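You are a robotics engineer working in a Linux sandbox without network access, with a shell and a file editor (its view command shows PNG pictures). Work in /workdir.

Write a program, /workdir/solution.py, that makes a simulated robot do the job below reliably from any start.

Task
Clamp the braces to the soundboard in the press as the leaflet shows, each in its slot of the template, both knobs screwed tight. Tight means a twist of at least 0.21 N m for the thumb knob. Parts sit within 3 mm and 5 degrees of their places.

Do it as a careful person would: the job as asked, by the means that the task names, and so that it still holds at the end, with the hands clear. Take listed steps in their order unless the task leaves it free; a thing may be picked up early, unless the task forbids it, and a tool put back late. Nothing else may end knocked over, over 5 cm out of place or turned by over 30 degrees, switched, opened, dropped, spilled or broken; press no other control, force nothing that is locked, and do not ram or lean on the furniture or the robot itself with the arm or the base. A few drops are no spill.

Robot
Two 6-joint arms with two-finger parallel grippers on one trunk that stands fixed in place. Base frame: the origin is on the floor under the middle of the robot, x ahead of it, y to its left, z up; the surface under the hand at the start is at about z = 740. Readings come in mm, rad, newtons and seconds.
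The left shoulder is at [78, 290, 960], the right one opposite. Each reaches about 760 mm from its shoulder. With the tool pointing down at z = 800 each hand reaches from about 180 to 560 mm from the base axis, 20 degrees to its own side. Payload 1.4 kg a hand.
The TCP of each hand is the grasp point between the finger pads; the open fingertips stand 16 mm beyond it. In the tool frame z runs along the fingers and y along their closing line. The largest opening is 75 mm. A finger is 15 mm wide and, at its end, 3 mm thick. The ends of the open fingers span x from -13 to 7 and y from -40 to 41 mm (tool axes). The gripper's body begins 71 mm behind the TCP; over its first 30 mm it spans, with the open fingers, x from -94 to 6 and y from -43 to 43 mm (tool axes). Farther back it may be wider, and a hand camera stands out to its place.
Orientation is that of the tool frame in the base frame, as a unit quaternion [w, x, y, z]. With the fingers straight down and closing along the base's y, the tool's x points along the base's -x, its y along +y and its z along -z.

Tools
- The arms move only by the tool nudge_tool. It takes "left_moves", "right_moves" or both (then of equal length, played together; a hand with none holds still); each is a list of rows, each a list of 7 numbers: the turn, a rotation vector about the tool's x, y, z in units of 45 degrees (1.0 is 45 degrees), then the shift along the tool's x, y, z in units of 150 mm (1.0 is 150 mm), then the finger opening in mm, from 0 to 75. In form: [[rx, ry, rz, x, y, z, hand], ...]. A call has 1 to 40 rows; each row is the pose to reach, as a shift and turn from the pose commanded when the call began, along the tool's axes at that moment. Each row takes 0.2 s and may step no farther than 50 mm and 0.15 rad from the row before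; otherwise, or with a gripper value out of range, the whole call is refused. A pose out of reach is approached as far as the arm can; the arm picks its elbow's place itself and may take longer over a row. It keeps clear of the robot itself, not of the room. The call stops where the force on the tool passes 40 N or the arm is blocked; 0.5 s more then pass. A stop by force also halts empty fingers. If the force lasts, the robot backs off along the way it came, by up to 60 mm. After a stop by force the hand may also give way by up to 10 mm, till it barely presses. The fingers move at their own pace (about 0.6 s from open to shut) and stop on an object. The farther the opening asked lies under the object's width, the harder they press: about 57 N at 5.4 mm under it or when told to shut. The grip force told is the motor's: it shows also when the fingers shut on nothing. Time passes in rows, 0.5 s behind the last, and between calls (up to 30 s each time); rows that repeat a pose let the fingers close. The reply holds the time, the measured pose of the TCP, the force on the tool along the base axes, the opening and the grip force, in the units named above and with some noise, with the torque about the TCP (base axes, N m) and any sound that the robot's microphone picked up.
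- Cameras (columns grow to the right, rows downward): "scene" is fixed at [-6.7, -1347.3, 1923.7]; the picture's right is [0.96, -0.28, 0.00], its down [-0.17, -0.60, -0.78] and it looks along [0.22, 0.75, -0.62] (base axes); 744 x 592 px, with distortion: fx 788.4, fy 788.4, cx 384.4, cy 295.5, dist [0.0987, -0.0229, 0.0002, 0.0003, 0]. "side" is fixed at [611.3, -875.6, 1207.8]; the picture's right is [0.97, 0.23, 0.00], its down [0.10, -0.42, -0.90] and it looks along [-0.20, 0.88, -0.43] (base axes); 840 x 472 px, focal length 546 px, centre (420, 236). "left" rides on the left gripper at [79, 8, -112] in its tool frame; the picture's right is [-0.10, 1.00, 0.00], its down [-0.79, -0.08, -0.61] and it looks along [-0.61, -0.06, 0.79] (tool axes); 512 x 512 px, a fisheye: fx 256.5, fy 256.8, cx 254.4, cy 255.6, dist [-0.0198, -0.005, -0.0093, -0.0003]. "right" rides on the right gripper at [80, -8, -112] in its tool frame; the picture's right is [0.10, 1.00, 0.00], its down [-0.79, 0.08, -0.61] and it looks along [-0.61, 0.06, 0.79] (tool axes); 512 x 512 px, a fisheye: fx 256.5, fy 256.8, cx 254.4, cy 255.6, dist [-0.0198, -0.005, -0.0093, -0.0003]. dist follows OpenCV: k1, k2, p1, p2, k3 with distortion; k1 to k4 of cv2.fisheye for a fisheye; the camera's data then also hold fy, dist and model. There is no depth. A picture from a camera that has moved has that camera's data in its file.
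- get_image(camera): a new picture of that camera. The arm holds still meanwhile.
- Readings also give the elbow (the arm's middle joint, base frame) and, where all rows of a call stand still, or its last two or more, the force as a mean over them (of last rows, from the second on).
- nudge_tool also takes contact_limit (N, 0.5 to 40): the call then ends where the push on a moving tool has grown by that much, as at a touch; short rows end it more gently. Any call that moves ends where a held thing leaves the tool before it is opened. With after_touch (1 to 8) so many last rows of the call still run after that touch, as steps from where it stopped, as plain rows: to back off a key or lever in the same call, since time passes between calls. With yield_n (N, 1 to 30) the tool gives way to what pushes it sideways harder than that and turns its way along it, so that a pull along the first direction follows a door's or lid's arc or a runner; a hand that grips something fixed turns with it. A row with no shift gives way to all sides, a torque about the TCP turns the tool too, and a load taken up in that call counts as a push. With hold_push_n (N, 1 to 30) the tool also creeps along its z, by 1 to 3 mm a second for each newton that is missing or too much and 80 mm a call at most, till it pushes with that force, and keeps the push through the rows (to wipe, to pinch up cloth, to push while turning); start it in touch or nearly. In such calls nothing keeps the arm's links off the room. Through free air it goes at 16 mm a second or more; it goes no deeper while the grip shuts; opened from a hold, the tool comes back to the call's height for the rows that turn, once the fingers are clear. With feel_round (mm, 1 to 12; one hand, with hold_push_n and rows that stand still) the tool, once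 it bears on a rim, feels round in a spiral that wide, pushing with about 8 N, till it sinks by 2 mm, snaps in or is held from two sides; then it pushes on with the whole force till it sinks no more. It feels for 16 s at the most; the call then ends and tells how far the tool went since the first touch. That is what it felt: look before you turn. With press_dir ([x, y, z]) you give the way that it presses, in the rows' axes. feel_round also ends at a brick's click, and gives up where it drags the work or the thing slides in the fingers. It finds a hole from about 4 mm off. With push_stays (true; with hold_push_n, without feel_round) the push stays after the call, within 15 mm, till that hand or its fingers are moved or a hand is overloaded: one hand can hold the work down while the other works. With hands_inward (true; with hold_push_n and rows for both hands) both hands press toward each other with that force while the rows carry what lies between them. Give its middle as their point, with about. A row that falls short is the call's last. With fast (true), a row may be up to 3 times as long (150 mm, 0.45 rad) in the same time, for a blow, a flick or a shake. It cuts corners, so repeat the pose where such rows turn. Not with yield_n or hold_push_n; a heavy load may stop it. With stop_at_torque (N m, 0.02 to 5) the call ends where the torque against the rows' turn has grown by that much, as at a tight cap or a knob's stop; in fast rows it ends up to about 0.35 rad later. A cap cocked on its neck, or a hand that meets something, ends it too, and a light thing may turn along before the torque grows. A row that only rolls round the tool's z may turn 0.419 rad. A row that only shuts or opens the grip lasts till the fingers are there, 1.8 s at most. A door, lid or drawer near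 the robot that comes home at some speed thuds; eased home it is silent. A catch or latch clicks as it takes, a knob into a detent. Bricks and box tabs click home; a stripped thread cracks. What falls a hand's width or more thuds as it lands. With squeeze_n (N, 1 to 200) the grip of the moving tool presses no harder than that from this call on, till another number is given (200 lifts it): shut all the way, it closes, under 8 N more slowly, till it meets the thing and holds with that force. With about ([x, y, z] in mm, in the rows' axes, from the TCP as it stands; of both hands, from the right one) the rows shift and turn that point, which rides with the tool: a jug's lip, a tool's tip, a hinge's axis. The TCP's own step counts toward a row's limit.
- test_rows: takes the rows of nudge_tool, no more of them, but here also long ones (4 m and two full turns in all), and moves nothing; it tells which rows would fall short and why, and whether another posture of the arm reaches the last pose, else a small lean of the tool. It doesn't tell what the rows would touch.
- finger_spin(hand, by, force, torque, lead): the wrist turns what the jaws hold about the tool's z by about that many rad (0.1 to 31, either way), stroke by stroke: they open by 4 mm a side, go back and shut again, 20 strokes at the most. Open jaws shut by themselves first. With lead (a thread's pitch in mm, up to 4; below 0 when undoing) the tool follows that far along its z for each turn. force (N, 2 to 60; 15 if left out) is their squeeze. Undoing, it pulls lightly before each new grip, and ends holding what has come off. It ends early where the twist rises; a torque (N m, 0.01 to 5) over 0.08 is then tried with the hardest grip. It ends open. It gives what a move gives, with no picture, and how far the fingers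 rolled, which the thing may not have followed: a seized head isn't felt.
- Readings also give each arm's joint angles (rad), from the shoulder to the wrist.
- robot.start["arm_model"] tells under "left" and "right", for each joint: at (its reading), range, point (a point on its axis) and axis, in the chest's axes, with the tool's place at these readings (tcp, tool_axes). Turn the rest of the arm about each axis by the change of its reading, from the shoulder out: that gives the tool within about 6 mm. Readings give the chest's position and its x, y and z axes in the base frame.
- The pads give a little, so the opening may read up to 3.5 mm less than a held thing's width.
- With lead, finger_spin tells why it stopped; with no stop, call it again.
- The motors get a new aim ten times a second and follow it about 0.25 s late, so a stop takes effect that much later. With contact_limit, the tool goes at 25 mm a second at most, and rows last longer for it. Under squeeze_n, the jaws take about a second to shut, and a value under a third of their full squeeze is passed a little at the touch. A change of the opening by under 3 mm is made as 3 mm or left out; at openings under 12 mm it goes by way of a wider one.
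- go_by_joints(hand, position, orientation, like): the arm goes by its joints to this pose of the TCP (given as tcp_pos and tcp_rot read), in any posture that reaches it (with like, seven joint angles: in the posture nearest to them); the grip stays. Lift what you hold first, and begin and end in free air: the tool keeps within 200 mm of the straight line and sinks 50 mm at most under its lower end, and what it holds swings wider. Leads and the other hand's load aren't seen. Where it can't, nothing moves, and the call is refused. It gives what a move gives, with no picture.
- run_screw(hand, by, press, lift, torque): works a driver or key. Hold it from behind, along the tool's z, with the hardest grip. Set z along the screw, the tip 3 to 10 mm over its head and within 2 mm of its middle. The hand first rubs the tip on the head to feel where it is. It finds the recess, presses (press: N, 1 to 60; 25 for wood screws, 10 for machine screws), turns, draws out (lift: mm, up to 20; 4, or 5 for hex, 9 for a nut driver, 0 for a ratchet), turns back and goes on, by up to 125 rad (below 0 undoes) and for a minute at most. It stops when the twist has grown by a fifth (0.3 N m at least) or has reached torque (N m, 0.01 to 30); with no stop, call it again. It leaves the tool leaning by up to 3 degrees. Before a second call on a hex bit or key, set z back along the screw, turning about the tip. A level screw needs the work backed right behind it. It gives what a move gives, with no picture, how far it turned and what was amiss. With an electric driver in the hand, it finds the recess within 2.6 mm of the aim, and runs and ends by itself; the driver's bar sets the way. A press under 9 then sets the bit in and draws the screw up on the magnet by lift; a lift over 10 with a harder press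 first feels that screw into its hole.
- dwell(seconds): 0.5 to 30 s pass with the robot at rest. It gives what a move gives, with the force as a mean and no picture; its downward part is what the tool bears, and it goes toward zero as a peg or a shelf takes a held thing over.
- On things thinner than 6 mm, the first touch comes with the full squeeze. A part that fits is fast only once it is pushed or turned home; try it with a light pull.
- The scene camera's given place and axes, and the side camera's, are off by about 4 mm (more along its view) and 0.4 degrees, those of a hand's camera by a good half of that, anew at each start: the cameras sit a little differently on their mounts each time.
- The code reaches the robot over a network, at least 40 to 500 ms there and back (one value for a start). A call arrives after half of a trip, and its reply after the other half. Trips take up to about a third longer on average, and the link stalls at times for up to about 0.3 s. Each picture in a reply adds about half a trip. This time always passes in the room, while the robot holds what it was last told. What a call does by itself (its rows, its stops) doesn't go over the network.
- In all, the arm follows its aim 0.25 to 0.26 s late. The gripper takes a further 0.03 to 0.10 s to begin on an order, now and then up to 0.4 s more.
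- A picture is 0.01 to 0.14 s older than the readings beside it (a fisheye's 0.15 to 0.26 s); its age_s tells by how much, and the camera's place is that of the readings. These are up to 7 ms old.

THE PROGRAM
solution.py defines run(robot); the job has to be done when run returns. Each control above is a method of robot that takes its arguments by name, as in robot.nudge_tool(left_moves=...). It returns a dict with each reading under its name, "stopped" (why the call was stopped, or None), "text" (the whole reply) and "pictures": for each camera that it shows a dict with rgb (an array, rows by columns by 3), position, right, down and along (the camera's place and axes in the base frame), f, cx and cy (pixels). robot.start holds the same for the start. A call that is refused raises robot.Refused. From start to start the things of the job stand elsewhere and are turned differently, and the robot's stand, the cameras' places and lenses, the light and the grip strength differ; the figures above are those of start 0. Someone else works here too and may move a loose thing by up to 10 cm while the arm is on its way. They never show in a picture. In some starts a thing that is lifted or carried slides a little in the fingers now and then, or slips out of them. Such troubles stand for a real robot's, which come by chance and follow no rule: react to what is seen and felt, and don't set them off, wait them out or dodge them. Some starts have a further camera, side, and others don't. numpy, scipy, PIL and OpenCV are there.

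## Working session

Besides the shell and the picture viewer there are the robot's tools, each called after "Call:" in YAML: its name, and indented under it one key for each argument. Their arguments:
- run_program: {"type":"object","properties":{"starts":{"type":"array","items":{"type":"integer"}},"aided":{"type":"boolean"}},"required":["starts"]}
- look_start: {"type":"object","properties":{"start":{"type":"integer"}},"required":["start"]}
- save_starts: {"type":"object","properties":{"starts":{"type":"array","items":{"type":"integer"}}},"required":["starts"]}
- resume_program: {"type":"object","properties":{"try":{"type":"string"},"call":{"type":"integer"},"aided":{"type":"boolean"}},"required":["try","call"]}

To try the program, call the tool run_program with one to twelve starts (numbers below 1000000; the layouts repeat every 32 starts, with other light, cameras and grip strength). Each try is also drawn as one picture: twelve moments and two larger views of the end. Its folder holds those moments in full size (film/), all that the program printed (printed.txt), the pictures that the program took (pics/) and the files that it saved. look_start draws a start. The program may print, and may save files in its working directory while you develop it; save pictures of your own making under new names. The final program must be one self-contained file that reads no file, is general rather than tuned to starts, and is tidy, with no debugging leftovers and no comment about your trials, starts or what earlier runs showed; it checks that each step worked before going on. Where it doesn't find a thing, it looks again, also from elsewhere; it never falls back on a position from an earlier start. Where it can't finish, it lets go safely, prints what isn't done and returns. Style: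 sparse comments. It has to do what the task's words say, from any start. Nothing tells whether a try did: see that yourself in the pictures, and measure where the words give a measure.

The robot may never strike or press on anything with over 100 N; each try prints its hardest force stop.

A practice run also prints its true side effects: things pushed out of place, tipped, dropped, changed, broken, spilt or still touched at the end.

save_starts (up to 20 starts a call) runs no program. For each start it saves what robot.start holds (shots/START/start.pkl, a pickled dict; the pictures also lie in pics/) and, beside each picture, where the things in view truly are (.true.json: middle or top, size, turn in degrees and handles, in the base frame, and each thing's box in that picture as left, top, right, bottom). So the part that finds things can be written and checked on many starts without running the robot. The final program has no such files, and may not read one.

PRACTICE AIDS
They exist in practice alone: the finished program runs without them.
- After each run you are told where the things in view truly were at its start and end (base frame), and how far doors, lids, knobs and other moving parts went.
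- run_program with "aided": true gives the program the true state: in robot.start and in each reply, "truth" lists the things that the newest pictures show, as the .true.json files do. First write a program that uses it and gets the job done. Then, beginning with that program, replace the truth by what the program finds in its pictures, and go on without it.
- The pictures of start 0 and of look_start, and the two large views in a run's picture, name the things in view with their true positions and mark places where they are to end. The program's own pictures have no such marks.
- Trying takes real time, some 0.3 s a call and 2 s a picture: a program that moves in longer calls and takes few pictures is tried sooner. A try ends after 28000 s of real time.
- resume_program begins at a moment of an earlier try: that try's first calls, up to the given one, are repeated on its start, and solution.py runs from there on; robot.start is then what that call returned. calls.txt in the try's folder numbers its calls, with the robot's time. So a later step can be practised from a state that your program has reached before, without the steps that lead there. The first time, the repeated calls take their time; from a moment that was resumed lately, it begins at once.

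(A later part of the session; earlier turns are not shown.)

```bash
cd /workdir; cat src/f_bench.py src/g_plan.py
```

```text
# The bench

class Thing:
    def __init__(self, shape, X, trust=1.0):
        self.shape, self.X, self.origin, self.trust = shape, X, X, trust

    def boxes(self):
        B = self.shape.boxes
        centres = apply(self.X, np.c_[B[:, :2], B[:, 4]])
        return np.c_[centres[:, :2], np.full(len(B), yaw_of(self.X)), B[:, 2:4], centres[:, 2]]


MAP_X, MAP_Y = np.arange(200, 800, 4.0), np.arange(-700, 700, 4.0)
PLINTH = np.array([[0, 0, 0, 183, 438, 890], [60, 300, 0, 75, 75, 1050], [60, -300, 0, 75, 75, 1050]])


def clearance(points, boxes, floor=TABLE):
    """The least distance of points from the floor and from upright boxes (x, y, yaw, half length, half width, top)."""
    d = points[:, None, :2] - boxes[:, :2]
    c, s = np.cos(boxes[:, 2]), np.sin(boxes[:, 2])
    outside = np.stack([np.abs(d[..., 0] * c + d[..., 1] * s) - boxes[:, 3], np.abs(d[..., 1] * c - d[..., 0] * s) - boxes[:, 4], points[:, 2:] - boxes[:, 5]])
    gap = np.linalg.norm(np.maximum(outside, 0), axis=0) + np.minimum(outside.max(0), 0)
    return min(gap.min(initial=1e3), points[:, 2].min() - floor)


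def hand_points(opening):
    return np.vstack(finger_lumps(opening) + BODY + [CAMERA])


def bearing(hand, point):
    return np.arctan2(point[1] - SHOULDER[hand][1], point[0] - SHOULDER[hand][0])


class Bench:
    """What is known of the table, and how the arms get about and look at it."""

    def __init__(self, robot):
        self.arms = {hand: Arm(robot, hand) for hand in SIDE}
        self.things, self.stack, self.views, self.press, self.busy = [], [], [], None, None
        self.models = [arm.model for arm in self.arms.values()]
        self.mat = np.zeros((len(MAP_Y), len(MAP_X)), bool)

    def boxes(self, but=()):
        return np.vstack([PLINTH] + [t.boxes() for t in self.things if t not in but])

    def arm(self, hand):
        """The arm that is to work now; the other one makes room."""
        if self.busy not in (None, hand):
            self.park(self.arms[self.busy])
        self.busy = hand
        return self.arms[hand]

    def park(self, arm):
        side = SIDE[arm.hand]
        self.travel(arm, arm.model.solve(pose(pointing(side * 45 * DEG), (270, side * 510, 940))))

    def travel(self, arm, q, pace=1.0):
        """Goes to joint angles by a way that is high enough."""
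        points = hand_points(arm.opening)
        if arm.held:
            points = np.vstack([points, apply(arm.held.X, np.vstack(arm.held.shape.lumps)[::3])])
        boxes, floor = self.boxes(), TABLE + (35 if self.press else 80)

        def above(q, lift):
            return arm.model.solve(shift(z=lift) @ arm.model.tool(q)) if lift else q

        def room(q):
            return clearance(apply(arm.model.tool(q), points), boxes, floor)

        ends = [next((above(end, lift) for lift in range(0, 160, 10) if room(above(end, lift)) > 22), end) for end in (arm.q, q)]
        for lift in range(0, 150, 20):
            a, b = above(ends[0], lift), above(ends[1], lift)
            if min(room(between) for between in np.linspace(a, b, 3 + int(np.abs(a - b).max() / .08))) > 18:
                break
        path, last = [], arm.q
        for q in (ends[0], a, b, ends[1], q):
            if np.abs(q - last).max() > 1e-4:
                way = np.sign(q - last) * (np.abs(q - last) > .5 * DEG)
                path.append(arm.led(q, way))
                last = q
        arm.send(path + path[-1:] * 2 + [arm.led(last)], pace)

    def view(self, arm, point, far=330.0, tilt=0.0, turn=0.0, lean=0.0):
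        """Takes a picture of a point from that far off; angles in degrees from the arm's own direction."""
        x, y = self.press.X[:2, 3] if self.press else (485, 0)
        shunned = np.vstack([PLINTH, [x + 290, y, 0, 110, 340, TABLE + 265]])  # the leaflet stands behind the press

        def flaw(T):
            q, spare = joints(arm.hand, T)
            return max(0, 10 - spare) + max(0, q[3] - Q_MAX[3]) / DEG + max(0, 25 - clearance(apply(T, hand_points(75)), shunned))

        turns = [pointing(bearing(arm.hand, point), angle * DEG, lean * DEG) @ rz(-turn * DEG) for angle in [*np.arange(tilt, 50, 5), -10, -20]]
        poses = [pose(R, point - R @ (MOUNT[arm.hand][:3, 3] + far * np.array([-.17, 0, .985]))) for R in turns]
        self.travel(arm, arm.model.solve(min(poses, key=flaw)))
        return arm.look()

    def learn(self, pic, fit, z=None):
        self.views.append((pic.hand, pic.q, fit, z))
        self.press.X = calibrate({hand: arm.model for hand, arm in self.arms.items()}, self.views, self.press.X)
        self.arms[pic.hand].place_camera(pic)
        fit.X = pic.T @ fit.C

    def find(self, arm, shape, z, cue, places):
        for place in places:
            pic = self.view(arm, np.array([*place, z]), 350, 10)
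            fit = search(pic, shape, z, cue)
            if fit:
                return pic, fit
        raise Trouble(f'the {shape.name} is not to be seen')

    def find_press(self):
        """Finds the press, and calibrates both arms on views of it."""
        for arm in self.arms.values():
            arm.anchor()
            self.park(arm)
        for hand, side in SIDE.items():
            arm = self.arm(hand)
            places = [(x, y * side) for y in (30, 200, -130) for x in (520, 400, 620)]
            pic, fit = self.find(arm, PRESS, TABLE + 24, wooden, ([self.press.X[:2, 3]] if self.press else []) + places)
            if not self.press:
                self.press = Thing(PRESS, levelled(fit.X, TABLE + 24))
                self.things.append(self.press)
            self.learn(pic, fit)
            for far, tilt, turn, lean, y in ((270, 5, -65, 0, 0), (240, 25, -25, 18, -30), (250, 0, 0, 0, 80), (240, 30, 30, -18, 0), (270, 5, 65, 0, 30)):
                pic = self.view(arm, self.press.X[:3, 3] + [0, y * side, 0], far, tilt, turn, lean)
                fit = fit_at(pic, PRESS.edges, self.press.X, on_table(1, .3))
                if fit.share > .7 and fit.good > 150:
                    self.learn(pic, fit)

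    def uncovered(self, pic, things, grow=2):
        arm = self.arms[pic.hand]
        for thing in things:
            C = inv(arm.model.eye()) @ thing.X if thing is arm.held else inv(pic.T) @ thing.X
            pic = pic.without(pic.shadow(thing.shape.lumps, C, grow))
        return pic

    def loose(self, name=None):
        return [t for t in self.things if t.shape in SMALL and t not in self.stack and name in (None, t.shape.name)]

    def scan(self, arm, point, far=290.0, tilt=0.0, turn=0.0):
        """Looks at a place for free mat and for small parts; gives those that it sees."""
        pic = self.view(arm, np.array([*point[:2], TABLE + 8]), far, tilt, turn)
        masks = stuff(pic)
        self.mat |= pic.without(1 - masks['mat']).ortho(shift(z=TABLE), MAP_X, MAP_Y)[1]
        pic = self.uncovered(pic, [t for t in self.things if t not in self.loose()], 3)
        found = []
        for fit in find_small(pic, masks):
            thing = Thing(fit.shape, fit.X, fit.merit - np.linalg.norm(fit.C[:3, 3]) / 2500)
            rivals = [t for t in self.loose() if apart(t.X, thing.X) < 22]
            if all(t.trust < thing.trust for t in rivals):
                self.things = [t for t in self.things if t not in rivals] + [thing]
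                found.append(thing)
        return found

    def spots(self, thing):
        """Poses on the free mat where a small part could be put down."""
        room = cv2.distanceTransform(self.mat.astype(np.uint8), cv2.DIST_L2, 5) * 4
        half, boxes, spots = np.ptp(thing.shape.outline[:, 0]) / 2, self.boxes([thing]), []
        for x, y in itertools.product(MAP_X[15:110:8], MAP_Y[25:-25:8]):
            for yaw in np.arange(0, 360 if half > 17 else 60, 20) * DEG:
                P = apply(flat(x, y, TABLE + 5, yaw), np.linspace((-half, 0, 0), (half, 0, 0), 5))
                if room[((P[:, 1] - MAP_Y[0]) / 4).astype(int), ((P[:, 0] - MAP_X[0]) / 4).astype(int)].min() > 26 and clearance(P, boxes, 0) > 26:
                    spots.append(flat(x, y, TABLE, yaw))
        return spots


# Grasps

class Grasp:
    """A tool pose G in a thing's frame, with the fingertips over a point and down to the height low.

    The hand comes in at A, which leans about the thing's length where the arm would not reach otherwise.
    """

    def __init__(self, point, low, heading, tilt, span, slack, cost=0.0, lean=0.0):
        R = pointing(heading, tilt * DEG)
        p = np.array([*point, 0.0]) - R @ [2, 0, 14]
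        p[2] = low - min((R @ [x, 0, 16])[2] for x in (-3, 7))
        self.G, self.span, self.opening, self.tilt = pose(R, p), span, min(75.0, span + slack), tilt
        self.A = shift(z=low + 3) @ pose(rx(lean * DEG)) @ shift(z=-low - 3) @ self.G
        self.low, self.proud = low, max(0.0, .8 - low)
        self.cost = cost + (tilt / (38 if tilt > 0 else 18)) ** 2 + (lean / 12) ** 2


def pinches(point, closing, span, low, slack, cost=0.0, tilts=range(-20, 51, 5), lean=0.0):
    return [Grasp(point, low, closing + way * 90 * DEG, tilt, span, slack, cost, lean) for way in (1, -1) for tilt in tilts]


def board_grasps():
    """From the sound hole to the outline, where the two edges are near enough to parallel."""
    centre, grasps = SOUND_HOLE.mean(0), []
    out = resample(guitar(), .5)[0] - centre
    for angle, cost in ((20, .3), (30, .2), (40, 0), (50, .3), (100, .1), (105, .1)):
        far = np.linalg.norm(out[np.abs(np.arctan2(out[:, 1], out[:, 0]) - angle * DEG).argmin()])
        for a in (angle * DEG, -angle * DEG):
            grasps += pinches(centre + rz(a)[:2, 0] * (far + 22.9) / 2, a, far - 22.9, -6.5, 9, cost)
    return grasps


def template_grasps():
    grasps = pinches((76, 0), 0, 14, .8, 7, 1.2)
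    for side in (1, -1):
        grasps += pinches((46, side * 41.5), 90 * DEG, 37, .8, 14, .2)
        grasps += [g for x in (-25, -45, -62) for g in pinches((x, side * 32), 90 * DEG, 55.8, -2, 7, .5)]
        grasps += pinches((102.5, side * 25), 0, 19, -2, 7, 1.2)
    return grasps


def wood_grasps(shape):
    """The grasps that are fit for the work, and rougher ones that only serve to bring the part nearer."""
    length, width = np.ptp(shape.outline, axis=0)
    low, xs = 8.5 if shape.top > 10 else 1.5, np.linspace(-1, 1, 5) * (length / 2 - 14)
    grasps = [g for x in xs for g in pinches((x, 0), 90 * DEG, width, low, 14, (x / 30) ** 2)]
    grasps += pinches((0, 0), 0, length, low, 14, 1.0 if length > 50 else .2) if length < 70 else []
    for grasp in grasps:
        grasp.cost += (grasp.tilt / 42) ** 4
    leans = [(x, lean) for x in xs[::2] for lean in (-32, -24, -16, -8, 8, 16, 24, 32)]
    rough = [g for x, lean in leans for g in pinches((x, 0), 90 * DEG, width, 3 + abs(lean) / 5, 15, 2.0, range(0, 49, 8), lean)]
    if shape.top > 10:
        return grasps, rough
    return pinches((0, 0), 0, length, low, 14, tilts=[45]) if length < 70 else [], grasps + rough


BOARD.grasps, TEMPLATE.grasps = board_grasps(), template_grasps()
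CAUL.grasps = [g for x in (-70, -45, -20, 0, 20, 45, 70) for g in pinches((x, 0), 90 * DEG, 22, 14, 20, (x / 35) ** 2)]
KNOB.grasps = [g for a in range(0, 180, 15) for g in pinches((0, 0), a * DEG, 30, 6, 18)]
for wood in [*UPRIGHT.values(), *LYING.values()]:
    wood.grasps, wood.rough = wood_grasps(wood)


def strain(model, T):
    """How awkward tool poses (any leading axes) are for an arm; infinite where it cannot take them."""
    q, spare = joints(model.hand, inv(model.base()) @ T)
    q = q - model.terms(np.array([0, .9, 1.0, .8, 1.57, 0])) @ model.par[6:-6]
    room = np.delete(np.minimum(q - Q_MIN, Q_MAX - q), 2, -1).min(-1) / DEG
    cost = (38 / (np.maximum(spare, 0) + 10)) ** 2 + (7 / (np.maximum(room, 0) + 2)) ** 2
    return np.where((spare > 3) & (room > 2) & (q[..., 2] < 2.8), cost, np.inf)


def hand_clear(T, opening, boxes):
    fingers, bulk = apply(T, np.vstack(finger_lumps(opening))), apply(T, np.vstack(BODY + [CAMERA]))
    return clearance(fingers, boxes) > .4 and clearance(bulk, boxes) > 6


class Move:
    """One hand takes a thing by a grasp and puts it down at a pose."""

    def __init__(self, cost, hand, grasp, to):
        self.cost, self.hand, self.grasp, self.to = cost, hand, grasp, to


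def efforts(models, grasps, poses, rise=25.0, taking=False):
    """The strain of coming down by rise, by arm, pose of the thing and grasp."""
    T = np.array(poses)[:, None] @ np.array([g.A if taking else g.G for g in grasps]).reshape(-1, 4, 4)
    return np.array([np.maximum(strain(model, T), strain(model, shift(z=rise) @ T)) for model in models])


def takeable(models, grasps, X, boxes):
    """Those of the grasps that an arm can take at X, and the strain for each arm."""
    strains = efforts(models, grasps, [X], taking=True)
    keep = [k for k, g in enumerate(grasps) if np.isfinite(strains[..., k]).any() and hand_clear(X @ g.A, g.opening, boxes)]
    return [grasps[k] for k in keep], strains[..., keep]


def best_move(models, grasps, X, targets, boxes, rise=25.0, care=.5):
    """The easiest way to bring a thing from X to one of the targets; None if there is none."""
    grasps, taking = takeable(models, grasps, X, boxes)
    costs = care * (efforts(models, grasps, targets, rise) + [g.cost for g in grasps]) + .5 * taking
    for index in np.argsort(costs, axis=None)[:600]:
        m, t, g = np.unravel_index(index, costs.shape)
        grasp = grasps[g]
        if np.isfinite(costs[m, t, g]) and hand_clear(shift(z=grasp.proud) @ targets[t] @ grasp.G, min(grasp.opening, grasp.span + 7), boxes):
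            return Move(costs[m, t, g], models[m].hand, grasp, targets[t])
    return None


def best_detour(models, shape, X, spots, targets, boxes, rise):
    """The first of two moves that lead to a target by way of one of the spots, with the cost of both."""
    early, taking = takeable(models, shape.grasps + shape.rough, X, boxes)
    first = .5 * ([g.cost for g in early] + taking + efforts(models, early, spots)).min((0, 2), initial=np.inf)
    ending = [g.cost for g in shape.grasps] + efforts(models, shape.grasps, targets, rise).min(1, keepdims=True)
    second = (ending + .5 * efforts(models, shape.grasps, spots)).min((0, 2), initial=50)
    moves = []
    for s in np.argsort(first + second)[:10]:
        there = best_move(models, early, X, [spots[s]], boxes)
        if there:
            on = best_move(models, shape.grasps, spots[s], targets, boxes, rise, 1.0)
            there.cost += on.cost if on else 50
            moves.append(there)
    return min(moves, key=lambda m: m.cost, default=None)


def best_sweep(models, seat, boxes):
    """The hand, the grasp and the two end headings of the handiest stroke that turns a knob on this seat."""
    options = []
    for model, tilt in itertools.product(models, range(10, 51, 5)):
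        grasp = Grasp((0, 0), 4.5, 0, tilt, 30, 14)
        headings = bearing(model.hand, seat) + np.arange(-90, 91, 10) * DEG
        T = np.array([flat(*seat, heading) @ grasp.G for heading in headings])
        costs = np.maximum(strain(model, T), strain(model, shift(z=20) @ T))
        costs[[not (np.isfinite(c) and hand_clear(shift(z=-2) @ t, grasp.opening, boxes)) for c, t in zip(costs, T)]] = np.inf
        for a, b in itertools.combinations(range(len(headings)), 2):
            options.append((costs[a:b + 1].max() / 2 + 30 / (b - a) + (tilt / 38) ** 2, model.hand, grasp, headings[b], headings[a]))
    cost, *sweep = min(options, key=lambda o: o[0])
    if not np.isfinite(cost):
        raise Trouble('the knob cannot be reached')
    return sweep
```

```bash
cd /workdir; cat src/h_hands.py
```

```text
# Taking and putting

class Hands(Bench):
    """Takes things up and puts them down. A held thing's X is its pose in the tool's frame."""

    def on_press(self, X):
        return X[2, 3] > TABLE + 15 and (np.abs((inv(self.press.X) @ X)[:2, 3]) < (170, 100)).all()

    def exposed(self, shape, X):
        """The edges of a shape at X that a slot of the template does not hide."""
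        if shape.name in SIZES and self.on_press(X):
            return shape.edges[apply(inv(self.press.X) @ X, shape.edges.P)[:, 2] > BOARD.top + TEMPLATE.top + 1]
        return shape.edges

    def sight(self, arm, thing):
        higher = [t for t in self.things if t is not thing and t.X[2, 3] + t.shape.top > thing.X[2, 3] + thing.shape.top - 1]
        pic = self.uncovered(arm.look(), higher)
        fit = fit_at(pic, self.exposed(thing.shape, thing.X), thing.X, on_table(1.5, 1, .3 if thing.shape in SMALL else .6))
        if fit.share < .45 or fit.good < 20:
            raise Trouble(f'the {thing.shape.name} is not where it was')
        thing.X = fit.X
        return pic, fit

    def take(self, arm, thing, grasp, lift=25):
        small = thing.shape in SMALL
        arm.opening = min(75.0, grasp.opening + 25 * small)
        self.travel(arm, arm.model.solve(shift(z=30 + small * max(10, grasp.tilt)) @ thing.X @ grasp.A))
        self.sighting = self.sight(arm, thing)
        goal = thing.X @ grasp.A
        over = shift(z=thing.shape.top - grasp.low + 4) @ goal
        arm.opening = grasp.opening
        arm.follow(arm.line(over), .4)
        arm.settle(over, 1.0, (.4, .4, .5, 1, 1, .3))
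        arm.follow(arm.line(goal), .25)
        arm.settle(goal, 1.1, tries=3)
        held = inv(arm.tool()) @ thing.X
        arm.grip(0, squeeze_n=thing.shape.squeeze)
        if not -4.5 < arm.width - grasp.span < 3:
            arm.grip(grasp.opening)
            raise Trouble(f'the fingers missed the {thing.shape.name}')
        self.things.remove(thing)
        miss = untwist(held @ grasp.A @ shift(z=12)) - [0, 0, 0, 0, 0, 12]
        arm.held, thing.grasp = thing, grasp
        thing.X = thing.usual = shift(z=12) @ twist(miss * [0, 1, 0, 1, 0, 1]) @ shift(z=-12) @ inv(grasp.G)
        if lift:
            arm.rise(lift, .3)
        self.feel(arm, arm.look(), spread(np.array([.8, .7, .8]), .5) if small else spread(2, 1.5))
        thing.usual = thing.X

    def feel(self, arm, pic, doubt):
        """Finds how the held thing sits in the fingers; it is taken to sit as usual unless it has clearly shifted."""
        thing, eye = arm.held, arm.model.eye()
        if not arm.holds():
            raise Trouble(f'the {thing.shape.name} slipped out of the fingers')
        edges, doubt = thing.shape.edges.coloured((0, 0, 0)), carried(doubt, inv(thing.usual))
        if thing.shape in SMALL:  # its size in the picture tells its distance too poorly
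            ray = np.r_[0, 0, 0, unit((inv(thing.usual) @ eye)[:3, 3])]
            across = np.eye(6) - .9 * np.outer(ray, ray)
            doubt = across @ doubt @ across
        fit = Fit(pic, edges, inv(eye) @ thing.usual, doubt)
        if fit.share < .75:
            slips = np.array([adjoint(shift(z=12))[:, 1] * 5 * DEG, np.r_[0, 0, 0, 3 * arm.tool()[2, :3] * [1, 0, 1]]])
            wide = Fit(pic, edges, inv(eye) @ thing.usual, doubt + carried(slips.T @ slips, inv(thing.usual)))
            if wide.share > fit.share + .15:
                fit, thing.usual = wide, eye @ wide.C
        thing.X = eye @ fit.C
        if thing.shape not in SMALL:
            thing.usual = thing.X

    def put(self, arm, X):
        goal = X @ inv(arm.held.X)
        self.travel(arm, arm.model.solve(shift(z=14) @ goal))
        arm.settle(shift(z=7) @ goal, 1.2)
        arm.follow(arm.line(shift(z=-1) @ goal), .2, False)
        self.let_go(arm, X, 10)

    def let_go(self, arm, X, slack):
        arm.relax()
        thing, arm.held = arm.held, None
        thing.X = X
        self.things.append(thing)
        arm.grip(min(thing.grasp.opening, thing.grasp.span + slack))
        arm.rise(25)

    def misfit(self, arm, entry, keys, hover):
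        """How far two key points of the held thing would miss their entry when dipped by the shoulder, with the derivative."""
        P, J, turn = arm.motion(apply(arm.held.X, keys))
        error = apply(entry, keys) - P
        arc = J[:, :2, 1] / J[:, 2:, 1]
        along, across = entry[:2, 0], entry[:2, 1]
        roll = rvec(entry[:3, :3] @ (arm.tool() @ arm.held.X)[:3, :3].T) @ entry[:3, 0]
        table = np.concatenate([(error + UP * hover)[..., None], J], 2)
        side = np.concatenate([error[:, :2, None], J[:, :2]], 2) - arc[..., None] * np.concatenate([error[:, 2:, None], J[:, 2:]], 2)
        rows = np.vstack([along @ side.mean(0), across @ side, .2 * table[:, 2].mean(0), .15 * (table[0, 2] - table[1, 2]), .12 / DEG * np.r_[roll, entry[:3, 0] @ turn]])
        rows[3:, 0] -= np.clip(rows[3:, 0], -.2, .2)
        return rows[:, 0], rows[:, 1:]

    def base_in(self, pic, base, cover=()):
        """The pose of the press, or of a plate on it, as this picture has it."""
        higher = [t for t in self.stack if t.X[2, 3] + t.shape.top > base.X[2, 3] + base.shape.top + 1]
        fit = fit_at(self.uncovered(pic, [*cover, *higher]), base.shape.edges, base.X, on_table(.5, .2))
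        if fit.share < .4:
            raise Trouble(f'the {base.shape.name} is not where it was')
        return fit.X

    def over(self, arm, base, doubt=.7):
        """Looks at the held thing and the thing under it; gives the latter's pose."""
        small = arm.held.shape in SMALL
        pic = self.uncovered(arm.look(), [t for t in self.stack if small and t.shape in SMALL])
        self.feel(arm, pic, spread(doubt, doubt) * (.15 if small else 1))
        return self.base_in(pic, base, [arm.held])

    def heights(self, arm, level, keys):
        return apply(inv(level) @ arm.tool() @ arm.held.X, keys)[:, 2]

    def align(self, arm, base, mouth, keys):
        """Hovers so that a dip takes the held thing's key points to mouth, in the base's frame; gives the base's pose."""
        for look in range(4):
            seen = self.over(arm, base)
            if look == 3 or np.linalg.norm(self.misfit(arm, seen @ mouth, keys, 4)[0]) < .75:
                return seen
            arm.mend(lambda: self.misfit(arm, seen @ mouth, keys, 4), .45, 7)

    def onto_studs(self, arm, turn):
        mouth = shift(z=STUD_TOP) @ turn
        self.travel(arm, arm.model.solve(self.press.X @ shift(z=9) @ mouth @ inv(arm.held.X)))
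        along = 0.0
        for aside in (0, 0, .5, -.5, 0, 0, 1, -1, 0, 0):
            press = self.align(arm, self.press, mouth @ shift(along, aside), HOLES)
            arm.follow([arm.dipped(arm.q, self.heights(arm, press @ mouth, HOLES).mean() + 7)], .2, False)
            for strokes in ([], [(4, aside), (-4, aside)]):
                self.rub(arm, press @ mouth, strokes, -3)
                press = self.over(arm, self.press, 1.5)
                heights = self.heights(arm, press @ mouth, HOLES)
                if heights.max() < -1.7:
                    return press
                if heights.min() < -3:  # one hole is on its stud, which tells where the plate has to be along its length
                    along = (inv(press @ mouth) @ arm.tool() @ arm.held.X)[0, 3]
                    break
            arm.follow([arm.dipped(arm.q, heights.min() - 4.5)], .2, False)
        raise Trouble(f'the {arm.held.shape.name} does not go onto the studs')

    def slide_down(self, arm, turn, press, z):
        """Lowers a plate along the studs, working it to and fro where their shanks begin."""
        def way(*stops):
            return [arm.model.solve(press @ shift(*stop) @ inv(arm.held.X)) for stop in stops]

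        press = press @ turn
        arm.follow(arm.line(press @ shift(z=SHANK_TOP - 4.5) @ inv(arm.held.X), 8), .2, False)
        for angle in (0, 0, .5, -.5, 0, 1, -1, 0, 1.5, 0):
            press = self.over(arm, self.press, 1.5) @ turn
            holes = apply(inv(press) @ arm.tool() @ arm.held.X, HOLES)
            caught = self.heights(arm, press, HOLES) > SHANK_TOP - 2.2
            if not caught.any():
                break
            swing = -6.5 * rz(angle)[:2, :2] @ unit((holes - HOLES)[caught, :2].mean(0) + 1e-3)
            arm.follow(way(*[(*(swing * s), SHANK_TOP - 2 - k / 3) for k, s in enumerate((0, .5, 1, 0, -.5, -1, 0, .5, 1, 0))]), .2, False)
        if z < SHANK_TOP - 8:
            arm.follow(arm.line(press @ shift(z=z) @ inv(arm.held.X), 8), .2, False)

    def rub(self, arm, seat, offsets, enough):
        """Strokes the held thing to these offsets from its seat, bearing down lightly, till it is low enough."""
        for offset in offsets:
            now = inv(seat) @ arm.tool() @ arm.held.X
            if now[2, 3] < enough:
                return True
            stops = np.linspace(np.r_[now[:2, 3], now[2, 3] - 2], np.r_[offset, now[2, 3] - 4], 5)
            arm.follow([arm.model.solve(seat @ shift(*stop) @ inv(arm.held.X)) for stop in stops], .2, False)
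        return (inv(seat) @ arm.tool() @ arm.held.X)[2, 3] < enough

    def sound(self, arm, base, beside):
        """Sets the held brace down beside its slot; the touch tells how far off it is along the line of sight."""
        thing = arm.held
        level = self.over(arm, base) @ beside
        arm.settle(shift(z=4) @ level @ inv(thing.X), 1.5, tries=3)
        arm.follow([arm.dipped(arm.q, self.heights(arm, level, thing.shape.ends).mean() + 6)], .2, False)
        height = self.heights(arm, self.over(arm, base) @ beside, thing.shape.ends).min()
        ray = thing.X[:3, 3] - arm.model.eye()[:3, 3]
        if abs(height) < 3:
            thing.X = thing.usual = shift(*-height * ray / (arm.tool()[2, :3] @ ray)) @ thing.X
        arm.follow([arm.dipped(arm.q, -5)], .2, False)

    def insert(self, arm, base, place, depth):
        """Works the held small part down by depth to its place in the base's frame."""
        thing = arm.held
        mouth, aside = shift(z=depth) @ place, unit(thing.grasp.G[:2, 1])
        ahead = aside[::-1] * [1, -1]
        self.travel(arm, arm.model.solve(base.X @ shift(z=9) @ mouth @ inv(thing.X)))
        for trial in (0, 0, .8, -.8, 0, 1.5, -1.5):
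            if thing.grasp.span > 35:
                self.sound(arm, base, mouth @ shift(*-7 * ahead))
            seat = self.align(arm, base, mouth @ shift(*aside * trial), thing.shape.ends) @ place
            arm.follow([arm.dipped(arm.q, self.heights(arm, seat, thing.shape.ends).mean() - depth + 5)], .2, False)
            if self.rub(arm, seat, np.outer([-5, 4, -8, 7], ahead) + aside * trial, 4.8):
                self.rub(arm, seat, [4 * (a * ahead + b * aside) for a, b in ((0, 1), (0, -1), (1, 0), (-1, 0), (1, 1), (-1, -1), (0, 0))], -.7)
                if self.heights(arm, self.over(arm, base, 1.5) @ place, thing.shape.ends).max() < 5:
                    return
            arm.follow(arm.line(seat @ shift(z=depth + 5) @ inv(thing.X)), .2, False)
        raise Trouble(f'the {thing.shape.name} does not go in')

    def proud(self, arm, thing, base, place, levels):
        """How far the ends of a thing that has been let go stand above its place; it may have stuck at one of the levels."""
        arm.grip(75)
        pic = arm.look()
        seat = self.base_in(pic, base, [thing]) @ place
        pic = self.uncovered(pic, [t for t in self.stack if t is not thing and t.shape in SMALL and thing.shape in SMALL])
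        edges, half, fits = self.exposed(thing.shape, seat).coloured((0, 0, 0)), thing.shape.ends[0, 0], []
        for a, b in itertools.product(levels, repeat=2):
            X = seat @ pose(ry((b - a) / 2 / half), (0, 0, (a + b) / 2))
            fits.append(Fit(pic, edges, inv(pic.T) @ X, spread(np.array([1, 1 / half / DEG, .3]), np.array([.4, .4, 1.2]))))
        fit = max(fits, key=lambda f: f.good * f.share * (1.2 if f is fits[0] else 1))
        if fit.share < .45:
            raise Trouble(f'the {thing.shape.name} is not at its place')
        thing.X = pic.T @ fit.C
        return apply(inv(seat) @ thing.X, thing.shape.ends)[:, 2]

    def turn_knob(self, arm, seat, grasp, start, end, step, idle):
        """One stroke of the hand about a stud; gives the highest twist. idle collects the twists of a knob that runs freely."""
        def arc(a, b):
            return [arm.model.solve(flat(*seat, h) @ grasp.G) for h in np.linspace(a, b, 2 + int(abs(b - a) / (14.5 * DEG)))[1:]]

        heading, most = start, 0.0
        while heading > end + 1e-3 and most < TIGHT:
            goal = max(end, heading - (step if most < .1 else 4 * DEG))
            aims = arm.leading(arc(heading, goal))[0]
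            arm.send(aims[:1] + aims[1::2] + aims[-1:] * 3)
            heading, reading = goal, arm.twist_about(seat)
            most = max(most, reading - np.median(idle))
            if most < .1:
                idle.append(reading)
        arm.relax()
        arm.grip(grasp.opening)
        if most < TIGHT:
            aims = arm.leading(arc(heading, start))[0]
            arm.send(aims[:1] + aims[1::2] + aims[-1:])
        return most
```

```bash
cd /workdir; cat src/i_job.py; cat dev/load.py dev/lay.py dev/tr.sh dev/sub.py
```

```text
# The job

HALF_TURN = flat(yaw=np.pi)
CUES = {BOARD: wooden, TEMPLATE: orange, CAUL: wooden}


class Job(Hands):

    def __init__(self, robot):
        super().__init__(robot)
        self.plates, self.scanned, self.work = {}, set(), None

    def nearer(self, point):
        return self.arm('left' if point[1] > 0 else 'right')

    def survey(self):
        x, y = self.press.X[:2, 3]
        for hand, shape in (('right', TEMPLATE), ('left', BOARD)):
            if shape not in self.plates:
                places = [(x + ahead, y + SIDE[hand] * aside) for aside in (280, 420) for ahead in (-70, -200, 50)]
                pic, fit = self.find(self.arm(hand), shape, TABLE + 24, CUES[shape], places)
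                self.learn(pic, fit, TABLE + 24)
                self.plates[shape] = Thing(shape, levelled(fit.X, TABLE + 24))
                self.things += [self.plates[shape], Thing(REST, levelled(fit.X, TABLE))]
        pic, fit = self.find(self.nearer((x, y)), CAUL, TABLE, wooden, [(x - 185, y), (x - 185, y + 80), (x - 185, y - 80)])
        self.plates[CAUL] = Thing(CAUL, levelled(fit.X, TABLE))
        self.things.append(self.plates[CAUL])

    def look_for(self, name, count):
        """Scans new places till so many of these parts are known; while none is, it scans them all again from other sides."""
        side = 1 if name == KNOB.name else -1
        places = [(x, y * side) for y in (250, 500, 50, -250, -500) for x in (330, 500, 670)[::1 if y % 100 else -1]]
        for turn in (0, 45, -45):
            for place in places:
                if sum(t.trust > .58 for t in self.loose(name)) < count and place not in self.scanned:
                    self.scan(self.nearer(place), place, turn=turn)
                    self.scanned.add(place)
            if self.loose(name):
                return
            self.scanned, count = set(), 1
        raise Trouble(f'no {name} is to be seen')

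    def inspect(self, thing):
        """Takes a close look at a small part; gives it as it is now seen."""
        self.work = thing
        self.things.remove(thing)
        for turn in (0, 40):
            near = [t for t in self.scan(self.nearer(thing.X[:3, 3]), thing.X[:3, 3], 200, 0, turn) if t.shape.name == thing.shape.name]
            if near:
                return min(near, key=lambda t: apart(t.X, thing.X))
        raise Trouble(f'the {thing.shape.name} is not where it was')

    def choose(self, name, count, targets):
        """The loose part of this name that is handiest for the targets."""
        def cost(thing):
            move = best_move(self.models, UPRIGHT.get(name, KNOB).grasps, thing.X, targets, self.boxes([thing]), 20, 1.0)
            return (move.cost if move else 20) + 5 * (thing.trust < .58) + 30 * (thing.shape in LYING.values())

        astray = [t for t in self.loose(name) if self.on_press(t.X)]
        if astray:
            return astray[0]
        self.look_for(name, count - sum(t.shape.name == name for t in self.stack))
        return self.inspect(min(self.loose(name), key=cost))

    def fetch(self, thing, targets, rise):
        """Takes a thing by a grasp that suits one of the targets, putting it down on the way where that helps."""
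        self.work = thing
        for stops in range(4):
            boxes = self.boxes([thing])
            move = direct = best_move(self.models, thing.shape.grasps, thing.X, targets, boxes, rise, 1.0)
            if not direct or direct.cost > 3 + 2 * stops:
                spots = [thing.X @ shift(-30)] if thing.shape is BOARD else self.spots(thing) if thing.shape in SMALL else []
                detour = spots and best_detour(self.models, thing.shape, thing.X, spots, targets, boxes, rise)
                if detour and (not direct or detour.cost + 1 + 2 * stops < direct.cost):
                    move = detour
            if not move:
                break
            arm = self.arm(move.hand)
            if not self.on_press(thing.X):
                thing.origin = thing.X
            self.take(arm, thing, move.grasp)
            if move is direct:
                return arm, move.to
            self.put(arm, move.to)
        raise Trouble(f'the {thing.shape.name} cannot be reached')

    def lay_plate(self, shape, z):
        thing, home = self.plates[shape], self.press.X @ shift(z=z)
        targets = [home] + [home @ HALF_TURN] * (shape is CAUL)
        X = min(targets, key=lambda T: abs(yaw_of(inv(T) @ thing.X)))
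        off = apply(inv(X) @ thing.X, HOLES) - HOLES
        if np.abs(off[:, :2]).max() < 3 and off[:, 2].max() + z < STUD_TOP - 5:
            move = best_move(self.models, shape.grasps, thing.X, [X], self.boxes([thing]), 10, 1.0)
            if not move:
                raise Trouble(f'the {shape.name} cannot be reached')
            arm = self.arm(move.hand)
            self.take(arm, thing, move.grasp, 0)
            press = self.over(arm, self.press)
        else:
            arm, X = self.fetch(thing, targets, STUD_TOP + 8 - z)
            press = self.onto_studs(arm, inv(home) @ X)
        turn = inv(home) @ X
        self.slide_down(arm, turn, press, z + thing.grasp.proud)
        self.let_go(arm, X, 9)
        if self.proud(arm, thing, self.press, shift(z=z) @ turn, (0, SHANK_TOP - z)).max() > 4.3:
            raise Trouble(f'the {shape.name} hangs on the studs')
        self.settled(thing, X)

    def settled(self, thing, X):
        thing.X, self.work = X, None
        self.stack.append(thing)

    def stand_up(self, thing):
        """Rolls a brace that lies on its side, held by its ends, so far that it comes to stand on its foot when let go."""
        spots = self.spots(thing)

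        def rolled(way):
            return [spot @ shift(z=8.6) @ pose(rx(way * 77 * DEG)) @ shift(z=-thing.shape.top / 2) for spot in spots]

        arm, X = self.fetch(thing, rolled(1) + rolled(-1), 20)
        foot = foot_side(*self.sighting, thing.shape)
        if foot * X[2, 1] > 0:
            self.put(arm, thing.origin)
            arm, X = self.fetch(thing, rolled(-foot), 20)
        self.put(arm, X)
        thing.X = levelled(X, TABLE)
        return self.inspect(thing)

    def set_brace(self, name, slot):
        template = self.plates[TEMPLATE]
        targets = [template.X @ slot, template.X @ slot @ HALF_TURN]
        thing = self.choose(name, len(SLOTS[name]), targets)
        while thing.shape is not UPRIGHT[name]:
            thing = self.stand_up(thing)
        arm, X = self.fetch(thing, targets, 20)
        place = inv(template.X) @ X
        self.insert(arm, template, place, TEMPLATE.top)
        self.let_go(arm, X, 8)
        if self.proud(arm, thing, template, place, (0, 4)).max() > 2.2:
            raise Trouble(f'the {name} is not down in its slot')
        self.settled(thing, X)

    def start_knob(self, x):
        targets = [self.press.X @ flat(x, 0, THREAD_TOP, yaw) for yaw in np.arange(0, 360, 15) * DEG]
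        middle = (self.press.X[0, 3] - 190, 0)
        if middle not in self.scanned:
            self.scan(self.arm('left'), middle)
            self.scanned.add(middle)
        thing = self.choose(KNOB.name, 2, targets)
        arm, X = self.fetch(thing, targets, 20)
        place = inv(self.press.X) @ X
        self.insert(arm, self.press, place, STUD_TOP - THREAD_TOP)
        self.let_go(arm, X, 10)
        if self.proud(arm, thing, self.press, place, (0,)).mean() > 6:
            raise Trouble('the knob is not on its stud')
        thing.turns, thing.idle, thing.tight = 0, [.08], False
        self.settled(thing, X)

    def tighten(self, x):
        """Screws the knob on this stud down, stroke by stroke, till the twist tells that it is tight."""
        place = shift(x, 0, CAUL_TOP)
        knob = min(self.stack, key=lambda t: apart(t.X, self.press.X @ place))
        seat = (self.press.X @ place)[:3, 3]
        hand, grasp, start, end = best_sweep(self.models, seat, self.boxes([knob, self.press]))
        arm = self.arm(hand)
        arm.opening = grasp.opening
        self.travel(arm, arm.model.solve(shift(z=30) @ flat(*seat, start) @ grasp.G))
        seat = (self.base_in(arm.look(), self.press) @ place)[:3, 3]
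        ready = flat(*seat, start) @ grasp.G
        arm.follow(arm.line(ready), .3)
        squeeze = 22
        while True:
            arm.settle(ready, 1.5, tries=2)
            arm.grip(0, squeeze_n=squeeze)
            if not 25 < arm.width < 35:
                raise Trouble('the fingers missed the knob')
            knob.turns += (start - end) / (2 * np.pi)
            step = 4 * DEG if knob.tight else 15 * DEG if knob.turns > 5.1 else start - end
            most = self.turn_knob(arm, seat, grasp, start, end, step, knob.idle)
            knob.tight = most > .17
            if most >= TIGHT:
                break
            if knob.turns > 14:
                raise Trouble('the knob does not get tight')
            squeeze = min(squeeze + 6 * knob.tight, 50)
        arm.rise(30)
        if self.proud(arm, knob, self.press, place, (0,)).mean() > 3:
            raise Trouble('the knob is tight before it is down')

    def find_again(self, thing):
        """Looks for a thing around the place where it was last."""
        point = thing.X[:3, 3]
        if thing.shape in SMALL:
            if self.on_press(thing.X) and thing in self.things:
                return
            self.things = [t for t in self.things if t is not thing]
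            self.scan(self.nearer(point), point)
            return
        if thing not in self.things:
            self.things.append(thing)
        loose = spread(np.array([3, 3, 2]), np.array([4, 4, 8]))
        for step in ((0, 0), (-70, 0), (0, 90), (0, -90), (70, 0)):
            pic = self.view(self.nearer(point), np.r_[point[:2] + step, TABLE + 24], 340, 10)
            starts = [thing.X] + [X for z in (TABLE, TABLE + 24) for X in guesses(pic, thing.shape, z, CUES[thing.shape], 3)]
            fits = [fit_at(pic, thing.shape.edges, X, loose) for X in starts]
            fit = max(fits, key=lambda f: f.good * f.share)
            if fit.share > .55 and fit.good > len(thing.shape.edges.P) / 8:
                thing.X = fit.X
                return
        raise Trouble(f'the {thing.shape.name} is not to be seen')

    def free_hand(self):
        """Lifts the hand clear and puts down what it still holds."""
        arm = self.arms[self.busy]
        if arm.held and not arm.holds():
            arm.held.X, arm.held = arm.tool() @ arm.held.X, None
        if not arm.held:
            arm.grip(max(arm.opening, arm.width + 8))
        arm.rise(45)
        arm.anchor()
        if arm.held:
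            self.put(arm, arm.held.origin)

    def recover(self):
        self.free_hand()
        if self.work:
            self.find_again(self.work)
            self.work = None

    def steps(self):
        yield 'finding the press', self.find_press, ()
        yield 'finding the plates', self.survey, ()
        yield 'the soundboard', self.lay_plate, (BOARD, 0)
        yield 'the template', self.lay_plate, (TEMPLATE, BOARD.top)
        for name, slots in SLOTS.items():
            for k, slot in enumerate(slots, 1):
                yield f'{name} {k}', self.set_brace, (name, slot)
        yield 'the caul', self.lay_plate, (CAUL, 18)
        for words, x in (('left', STUD), ('right', -STUD)):
            yield f'putting on the {words} knob', self.start_knob, (x,)
        for words, x in (('tightening the left', STUD), ('tightening the right', -STUD), ('rechecking the left', STUD)):
            yield f'{words} knob', self.tighten, (x,)

    def attempt(self, step, args, refused):
        for trial in range(6):
            try:
                if trial:
                    self.recover()
                step(*args)
                return True
            except (Trouble, refused) as trouble:
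                print('Trouble:', trouble)
        return False

    def withdraw(self):
        self.free_hand()
        self.park(self.arms[self.busy])


def run(robot):
    job = Job(robot)
    steps = list(job.steps())
    while steps and job.attempt(*steps[0][1:], robot.Refused):
        steps.pop(0)
    job.attempt(job.withdraw, (), robot.Refused)
    print('Not done: ' + ', '.join(words for words, _, _ in steps) if steps else 'The braces are clamped and both knobs are tight.')
exec(open('/workdir/dev/e.py').read().replace('__file__','"/workdir/dev/e.py"'))
def load(run):
    R=pickle.load(open(f'/workdir/runs/{run}/rec.pkl','rb'))
    files=[f for f in sorted(glob.glob(f'/workdir/runs/{run}/pics/*.png'),key=lambda f:int(os.path.basename(f).split('_')[0])) if not os.path.basename(f).startswith('000') and ('left' in f or 'right' in f)]
    def get(i):
        m=R['pics'][i]
        f=files[i-len(R['pics'])]
        pic=Picture(dict(rgb=cv2.imread(f)[...,::-1],f=m['f'][0],fy=m['f'][1],cx=m['c'][0],cy=m['c'][1],dist=m['k']))
        pic.T,pic.cov,pic.q,pic.hand,pic.meta=m['T'],m['cov'],m['q'],m['hand'],m
        return pic.without(pic.shadow(finger_lumps(m['width'])+BODY,inv(m['mount']),2))
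    return R,get
def truth(start):
    out={}
    for f in glob.glob(f'/workdir/shots/{start%32}/pics/*.true.json'):
        d=json.load(open(f))
        for t in (d['things'] if isinstance(d,dict) and 'things' in d else d):
            out[json.dumps({k:v for k,v in t.items() if 'box' not in k},sort_keys=True)]=t
    return list(out.values())
def crop(pic,items,uv,half=40,k=3,gain=1.5,label='',mask=False):
    im=draw(pic,items,k,gain,mask); im=np.pad(im,((half*k,half*k),(half*k,half*k),(0,0)))
    x,y=(np.clip(511-np.round(uv),0,511)*k).astype(int); im=im[y:y+2*half*k,x:x+2*half*k].copy()
    cv2.putText(im,label,(2,12),0,.42,(255,255,0),1)
    return im
def shapes_by_len():
    return {len(s.edges.P):s for s in [PRESS,BOARD,TEMPLATE,CAUL,KNOB,*LYING.values(),*UPRIGHT.values()]}
def shown(get,i,k=2,only=None,gain=1.4):
    pic=get(i); S=shapes_by_len()
    return draw(pic,[(S[f['E']].edges.coloured((0,0,0)),f['C']) for f in pic.meta['fits'] if f['E'] in S and (only is None or S[f['E']] in only)],k,gain,label=str(i))
def calls(R,a,b,X=None):
    for c in R['calls']:
        if a<=c[7]<=b:
            T=c[8] if X is None else inv(X)@c[8]
            print(c[7],f'{c[1]:.1f}',apply(T,[2,0,14]).round(1),f'w{c[4]:.1f}','F',np.array(c[5]),'M',np.array(c[6]),'lag',((c[3]-c[2])/DEG).round(1))
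def held_view(run,ids,half=60,k=4,both=False):
    R,get=load(run); S=shapes_by_len(); out=[]
    for i in ids:
        pic=get(i); F=pic.meta['fits']
        items=[(S[f['E']].edges.coloured((0,0,0)),f['C']) for f in F]
        out.append(crop(pic,items if both else items[:1],pic.lens(F[0]['C'][None,:3,3])[0],half,k,1.4,f'{run[4:]} {i}'))
    return out
exec(open('/workdir/dev/load.py').read())
def layout(s):
    L={}
    for t in truth(s): L.setdefault(t['name'],{})[tuple(t['centre'])]=t
    L={k:list(v.values()) for k,v in L.items()}
    P={4:(585,40),7:(485,-60),8:(585,-10),9:(535,40),16:(535,-10),13:(585,-10)}
    p=L['press base'][0]['centre'][:2] if 'press base' in L else P[s%32]
    out={'press':flat(*p,764,90*DEG)}
    for k,n in (('spruce soundboard','board'),('orange template','template')):
        t=L[k][0]; out[n]=flat(*t['centre'][:2],764,(t['yaw']+180)*DEG)
    t=L['clear caul'][0]; out['caul']=flat(*t['centre'][:2],740,t['yaw']*DEG)
    out['small']=[(k,flat(*t['centre'][:2],t['foot_top_z'][0],t['yaw']*DEG),t['tilt']) for k in ('cross brace','fan brace','tail block','thumb knob') for t in L[k]]
    t=L['brace holder'][0]; out['holder']=flat(*t['centre'][:2],740,(t['yaw']+90)*DEG)
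    return out
#!/bin/bash
# troubles of a run, with repeats folded
for d in /workdir/runs/$1_start*; do echo "== $(basename $d) $(grep -c . $d/log.txt) lines"; grep -E "##|Error|File" $d/log.txt | sed -e 's/## Trouble: //' -e 's/; the commanded pose.*//' -e 's/the \(left\|right\) arm was stopped: //' | awk '{k=$0; sub(/^\[[^]]*\] /,"",k); if(k==last){n++} else {if(n)printf " (+%d)",n; if(NR>1)printf "\n"; printf "  %s",substr($0,1,150); n=0}; last=k} END{if(n)printf " (+%d)",n; printf "\n"}'; done
def sub(f,a,b,n=1):
    s=open('/workdir/src/'+f).read(); assert s.count(a)>=1,(f,a); assert n==0 or s.count(a)==n,(f,a,s.count(a)); open('/workdir/src/'+f,'w').write(s.replace(a,b))
def swap(f,name,new):
    import re
    s=open('/workdir/src/'+f).read()
    m=re.search(r'^( *)(def|class) '+name+r'\b.*\n(?:(?:\1 +.*)?\n)*',s,re.M); assert m,name
    old=m.group(0); tail=old[len(old.rstrip('\n')):]
    open('/workdir/src/'+f,'w').write(s[:m.start()]+(new.strip('\n')+tail if new.strip() else '')+s[m.end():])
```

```bash
cd /workdir; cat dev/e.py; ls runs | tail -30; grep -H foot runs/02[6-9]*/log.txt; tail -32 runs/029_start24/log.txt | cut -c1-200
```

```text
import os,pickle,glob,json,time,copy
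_root=os.path.dirname(os.path.dirname(os.path.abspath(__file__)))
for _f in sorted(glob.glob(_root+'/src/*.py')): exec(compile(open(_f).read(),_f,'exec'))
exec(open(_root+'/dev/plot.py').read())
np.set_printoptions(precision=2,suppress=True,linewidth=170)
def grid(ims,cols,out,size=None):
    ims=[np.clip(i,0,255).astype(np.uint8) for i in ims]
    if size: ims=[cv2.resize(i,size,interpolation=cv2.INTER_AREA if size[0]<i.shape[1] else cv2.INTER_CUBIC) for i in ims]
    h,w=max(i.shape[0] for i in ims),max(i.shape[1] for i in ims); rows=(len(ims)+cols-1)//cols
    W=np.zeros((rows*h,cols*w,3),np.uint8)
    for k,i in enumerate(ims): W[(k//cols)*h:(k//cols)*h+i.shape[0],(k%cols)*w:(k%cols)*w+i.shape[1]]=i
    cv2.imwrite(out,W[...,::-1])
def draw(pic,items,k=2,gain=1.4,mask=False,label=''):
    im=pic.img*gain
    if mask: im=im*(.6+.4*pic.free[...,None])+(1-pic.free[...,None])*[0,0,50]
    im=cv2.resize(np.clip(im,0,255).astype(np.uint8),None,fx=k,fy=k,interpolation=cv2.INTER_CUBIC)
    for E,C in items:
        idx,uv,n,J=locate(pic,E,C)
        if not len(idx): continue
        off,st=find_edges(pic,uv,n,E.w[idx],E.kind[idx]==2,2)
        for p,o,f in zip(uv,off,st>3):
            cv2.circle(im,tuple(int(round(v*4)) for v in (p+.5)*k-.5),3,(0,255,0) if f and abs(o)<.8 else (255,0,255),-1,cv2.LINE_AA,2)
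    im=im[::-1,::-1].copy()
    if label: cv2.putText(im,label,(5,18),0,.55,(255,255,0),2)
    return im
022_start12
022_start15
022_start16
022_start19
022_start2
022_start3
022_start4
022_start6
022_start7
022_start9
023_start0
024_start10
024_start12
024_start13
024_start16
024_start19
024_start2
024_start20
024_start24
024_start25
024_start4
024_start5
024_start8
025_start16
025_start24
025_start25
026_start24
027_start24
028_start24
029_start24
runs/029_start24/log.txt:[596s c351 p4]    foot -1.0 eye [  13.51 -138.99  113.74] [0.57, 0.67, 0.33] 180 [([332, -531, 771], 179, 90)]
[767s c452 p24]    mend 3 [ 0.02  0.11 -0.38  0.    0.    0.16]
[767s c453 p25]    keys [-1.25 -0.89 10.5  -1.24 -0.35  9.85] shares [0.86, 0.82]
[769s c454 p25]    rub True [ 1.1 -1.   1.8]: [ 1.1 -1.   1.8]
[795s c461 p25]    rub False [ 1.1 -1.   1.8]: [-0.  -1.8  0.2] [-0.7 -0.1 -0. ] [-0.2 -2.7  0. ] [-1.6  0.3 -0. ] [-0.4 -3.   0.5] [-1.8  0.1  0.2] [-1.  -2.4  0.2]
[795s c462 p26]    keys [-0.74 -0.1   0.32 -0.74 -0.08  0.44] shares [0.56, 0.61, 0.77]
[801s c467 p27] proud tail block [ 0.04 -0.38] [0.92, 0.82, 0.25, 0.68, 0.39] [([536, -161, 774], -180, 0)]
[801s c467 p27] done tail block 1 real 212
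[811s c474 p29] took @360,-79 lean 0 caul right tilt 35 [ 0.    0.   18.51] span 22 width 21.7 calls 7
[821s c480 p30]    mend 4 [ 0.55 -0.3  -0.15  0.    0.    0.  ]
[830s c487 p31]    mend 6 [-0.59  0.09  0.25  0.    0.    0.  ]
[830s c488 p32]    keys [ 0.94 -1.49  4.38  0.94 -1.6   4.47] shares [0.84, 0.99]
[832s c490 p33]    keys [ 1.91 -1.04 -1.06  1.91 -0.72 -1.06] shares [0.71, 0.71, 0.98]
[840s c492 p33]    rub False [ 1.9 -0.9 -1.1]: [ 2.5 -0.9 -0.9] [-1.  -3.5  0.6]
[840s c493 p34]    keys [-0.08 -3.01  0.22 -0.08 -3.34 -1.49] shares [0.68, 0.67, 0.97]
[853s c501 p35]    mend 6 [-0.33  0.71 -0.08  0.   -0.24  0.  ]
[855s c503 p36]    mend 1 [ 0.29 -0.31 -0.22  0.15 -0.16  0.24]
[865s c510 p37]    mend 6 [ 0.18 -0.71 -0.26 -0.19  0.    0.39]
[865s c511 p38]    keys [ 0.87 -1.33  5.68  0.88 -1.75  4.9 ] shares [0.73, 0.72, 0.98]
[868s c513 p39]    keys [ 0.65  0.61 -3.12  0.65  0.2  -3.53] shares [0.73, 0.73, 0.99]
[870s c515 p40]    keys [ 2.23  1.32 24.82  2.26 -0.11 21.37] shares [0.6, 0.56, 0.98]
[878s c517 p41]    keys [ 2.14  1.2  22.5   2.17 -0.31 19.06] shares [0.56, 0.54, 0.99]
[886s c519 p42]    keys [ 1.28  1.98 31.82  1.35 -0.26 26.36] shares [0.59, 0.59, 0.99]
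[894s c521 p43]    keys [ 2.75  1.97 23.91  2.8  -0.85 19.64] shares [0.59, 0.57, 1.0]
[902s c523 p44]    keys [ 2.55  2.09 23.84  2.58 -0.44 21.16] shares [0.65, 0.51, 1.0]
[910s c525 p45]    keys [ 2.51  1.63 25.01  2.54 -0.49 21.43] shares [0.58, 0.55, 0.99]
[917s c527 p46]    keys [ 2.87  2.05 23.88  2.91 -0.43 20.36] shares [0.61, 0.53, 0.99]
[925s c529 p47]    keys [ 2.24  1.61 23.05  2.25 -0.31 21.4 ] shares [0.63, 0.5, 1.0]
[932s c531 p48]    keys [ 2.58  1.78 23.42  2.6  -0.39 20.85] shares [0.6, 0.51, 1.0]
[941s c533 p49]    keys [ 2.59  1.55 24.06  2.61 -0.38 20.79] shares [0.62, 0.54, 1.0]
[954s c539 p50] proud caul [1.12 1.67] [0.98, 0.75, 0.65, 0.66, 0.54] [([535, -61, 799], -90, 0)]
[954s c539 p50] done the caul real 379
[965s c543 p50] ## left: [] real 383
```

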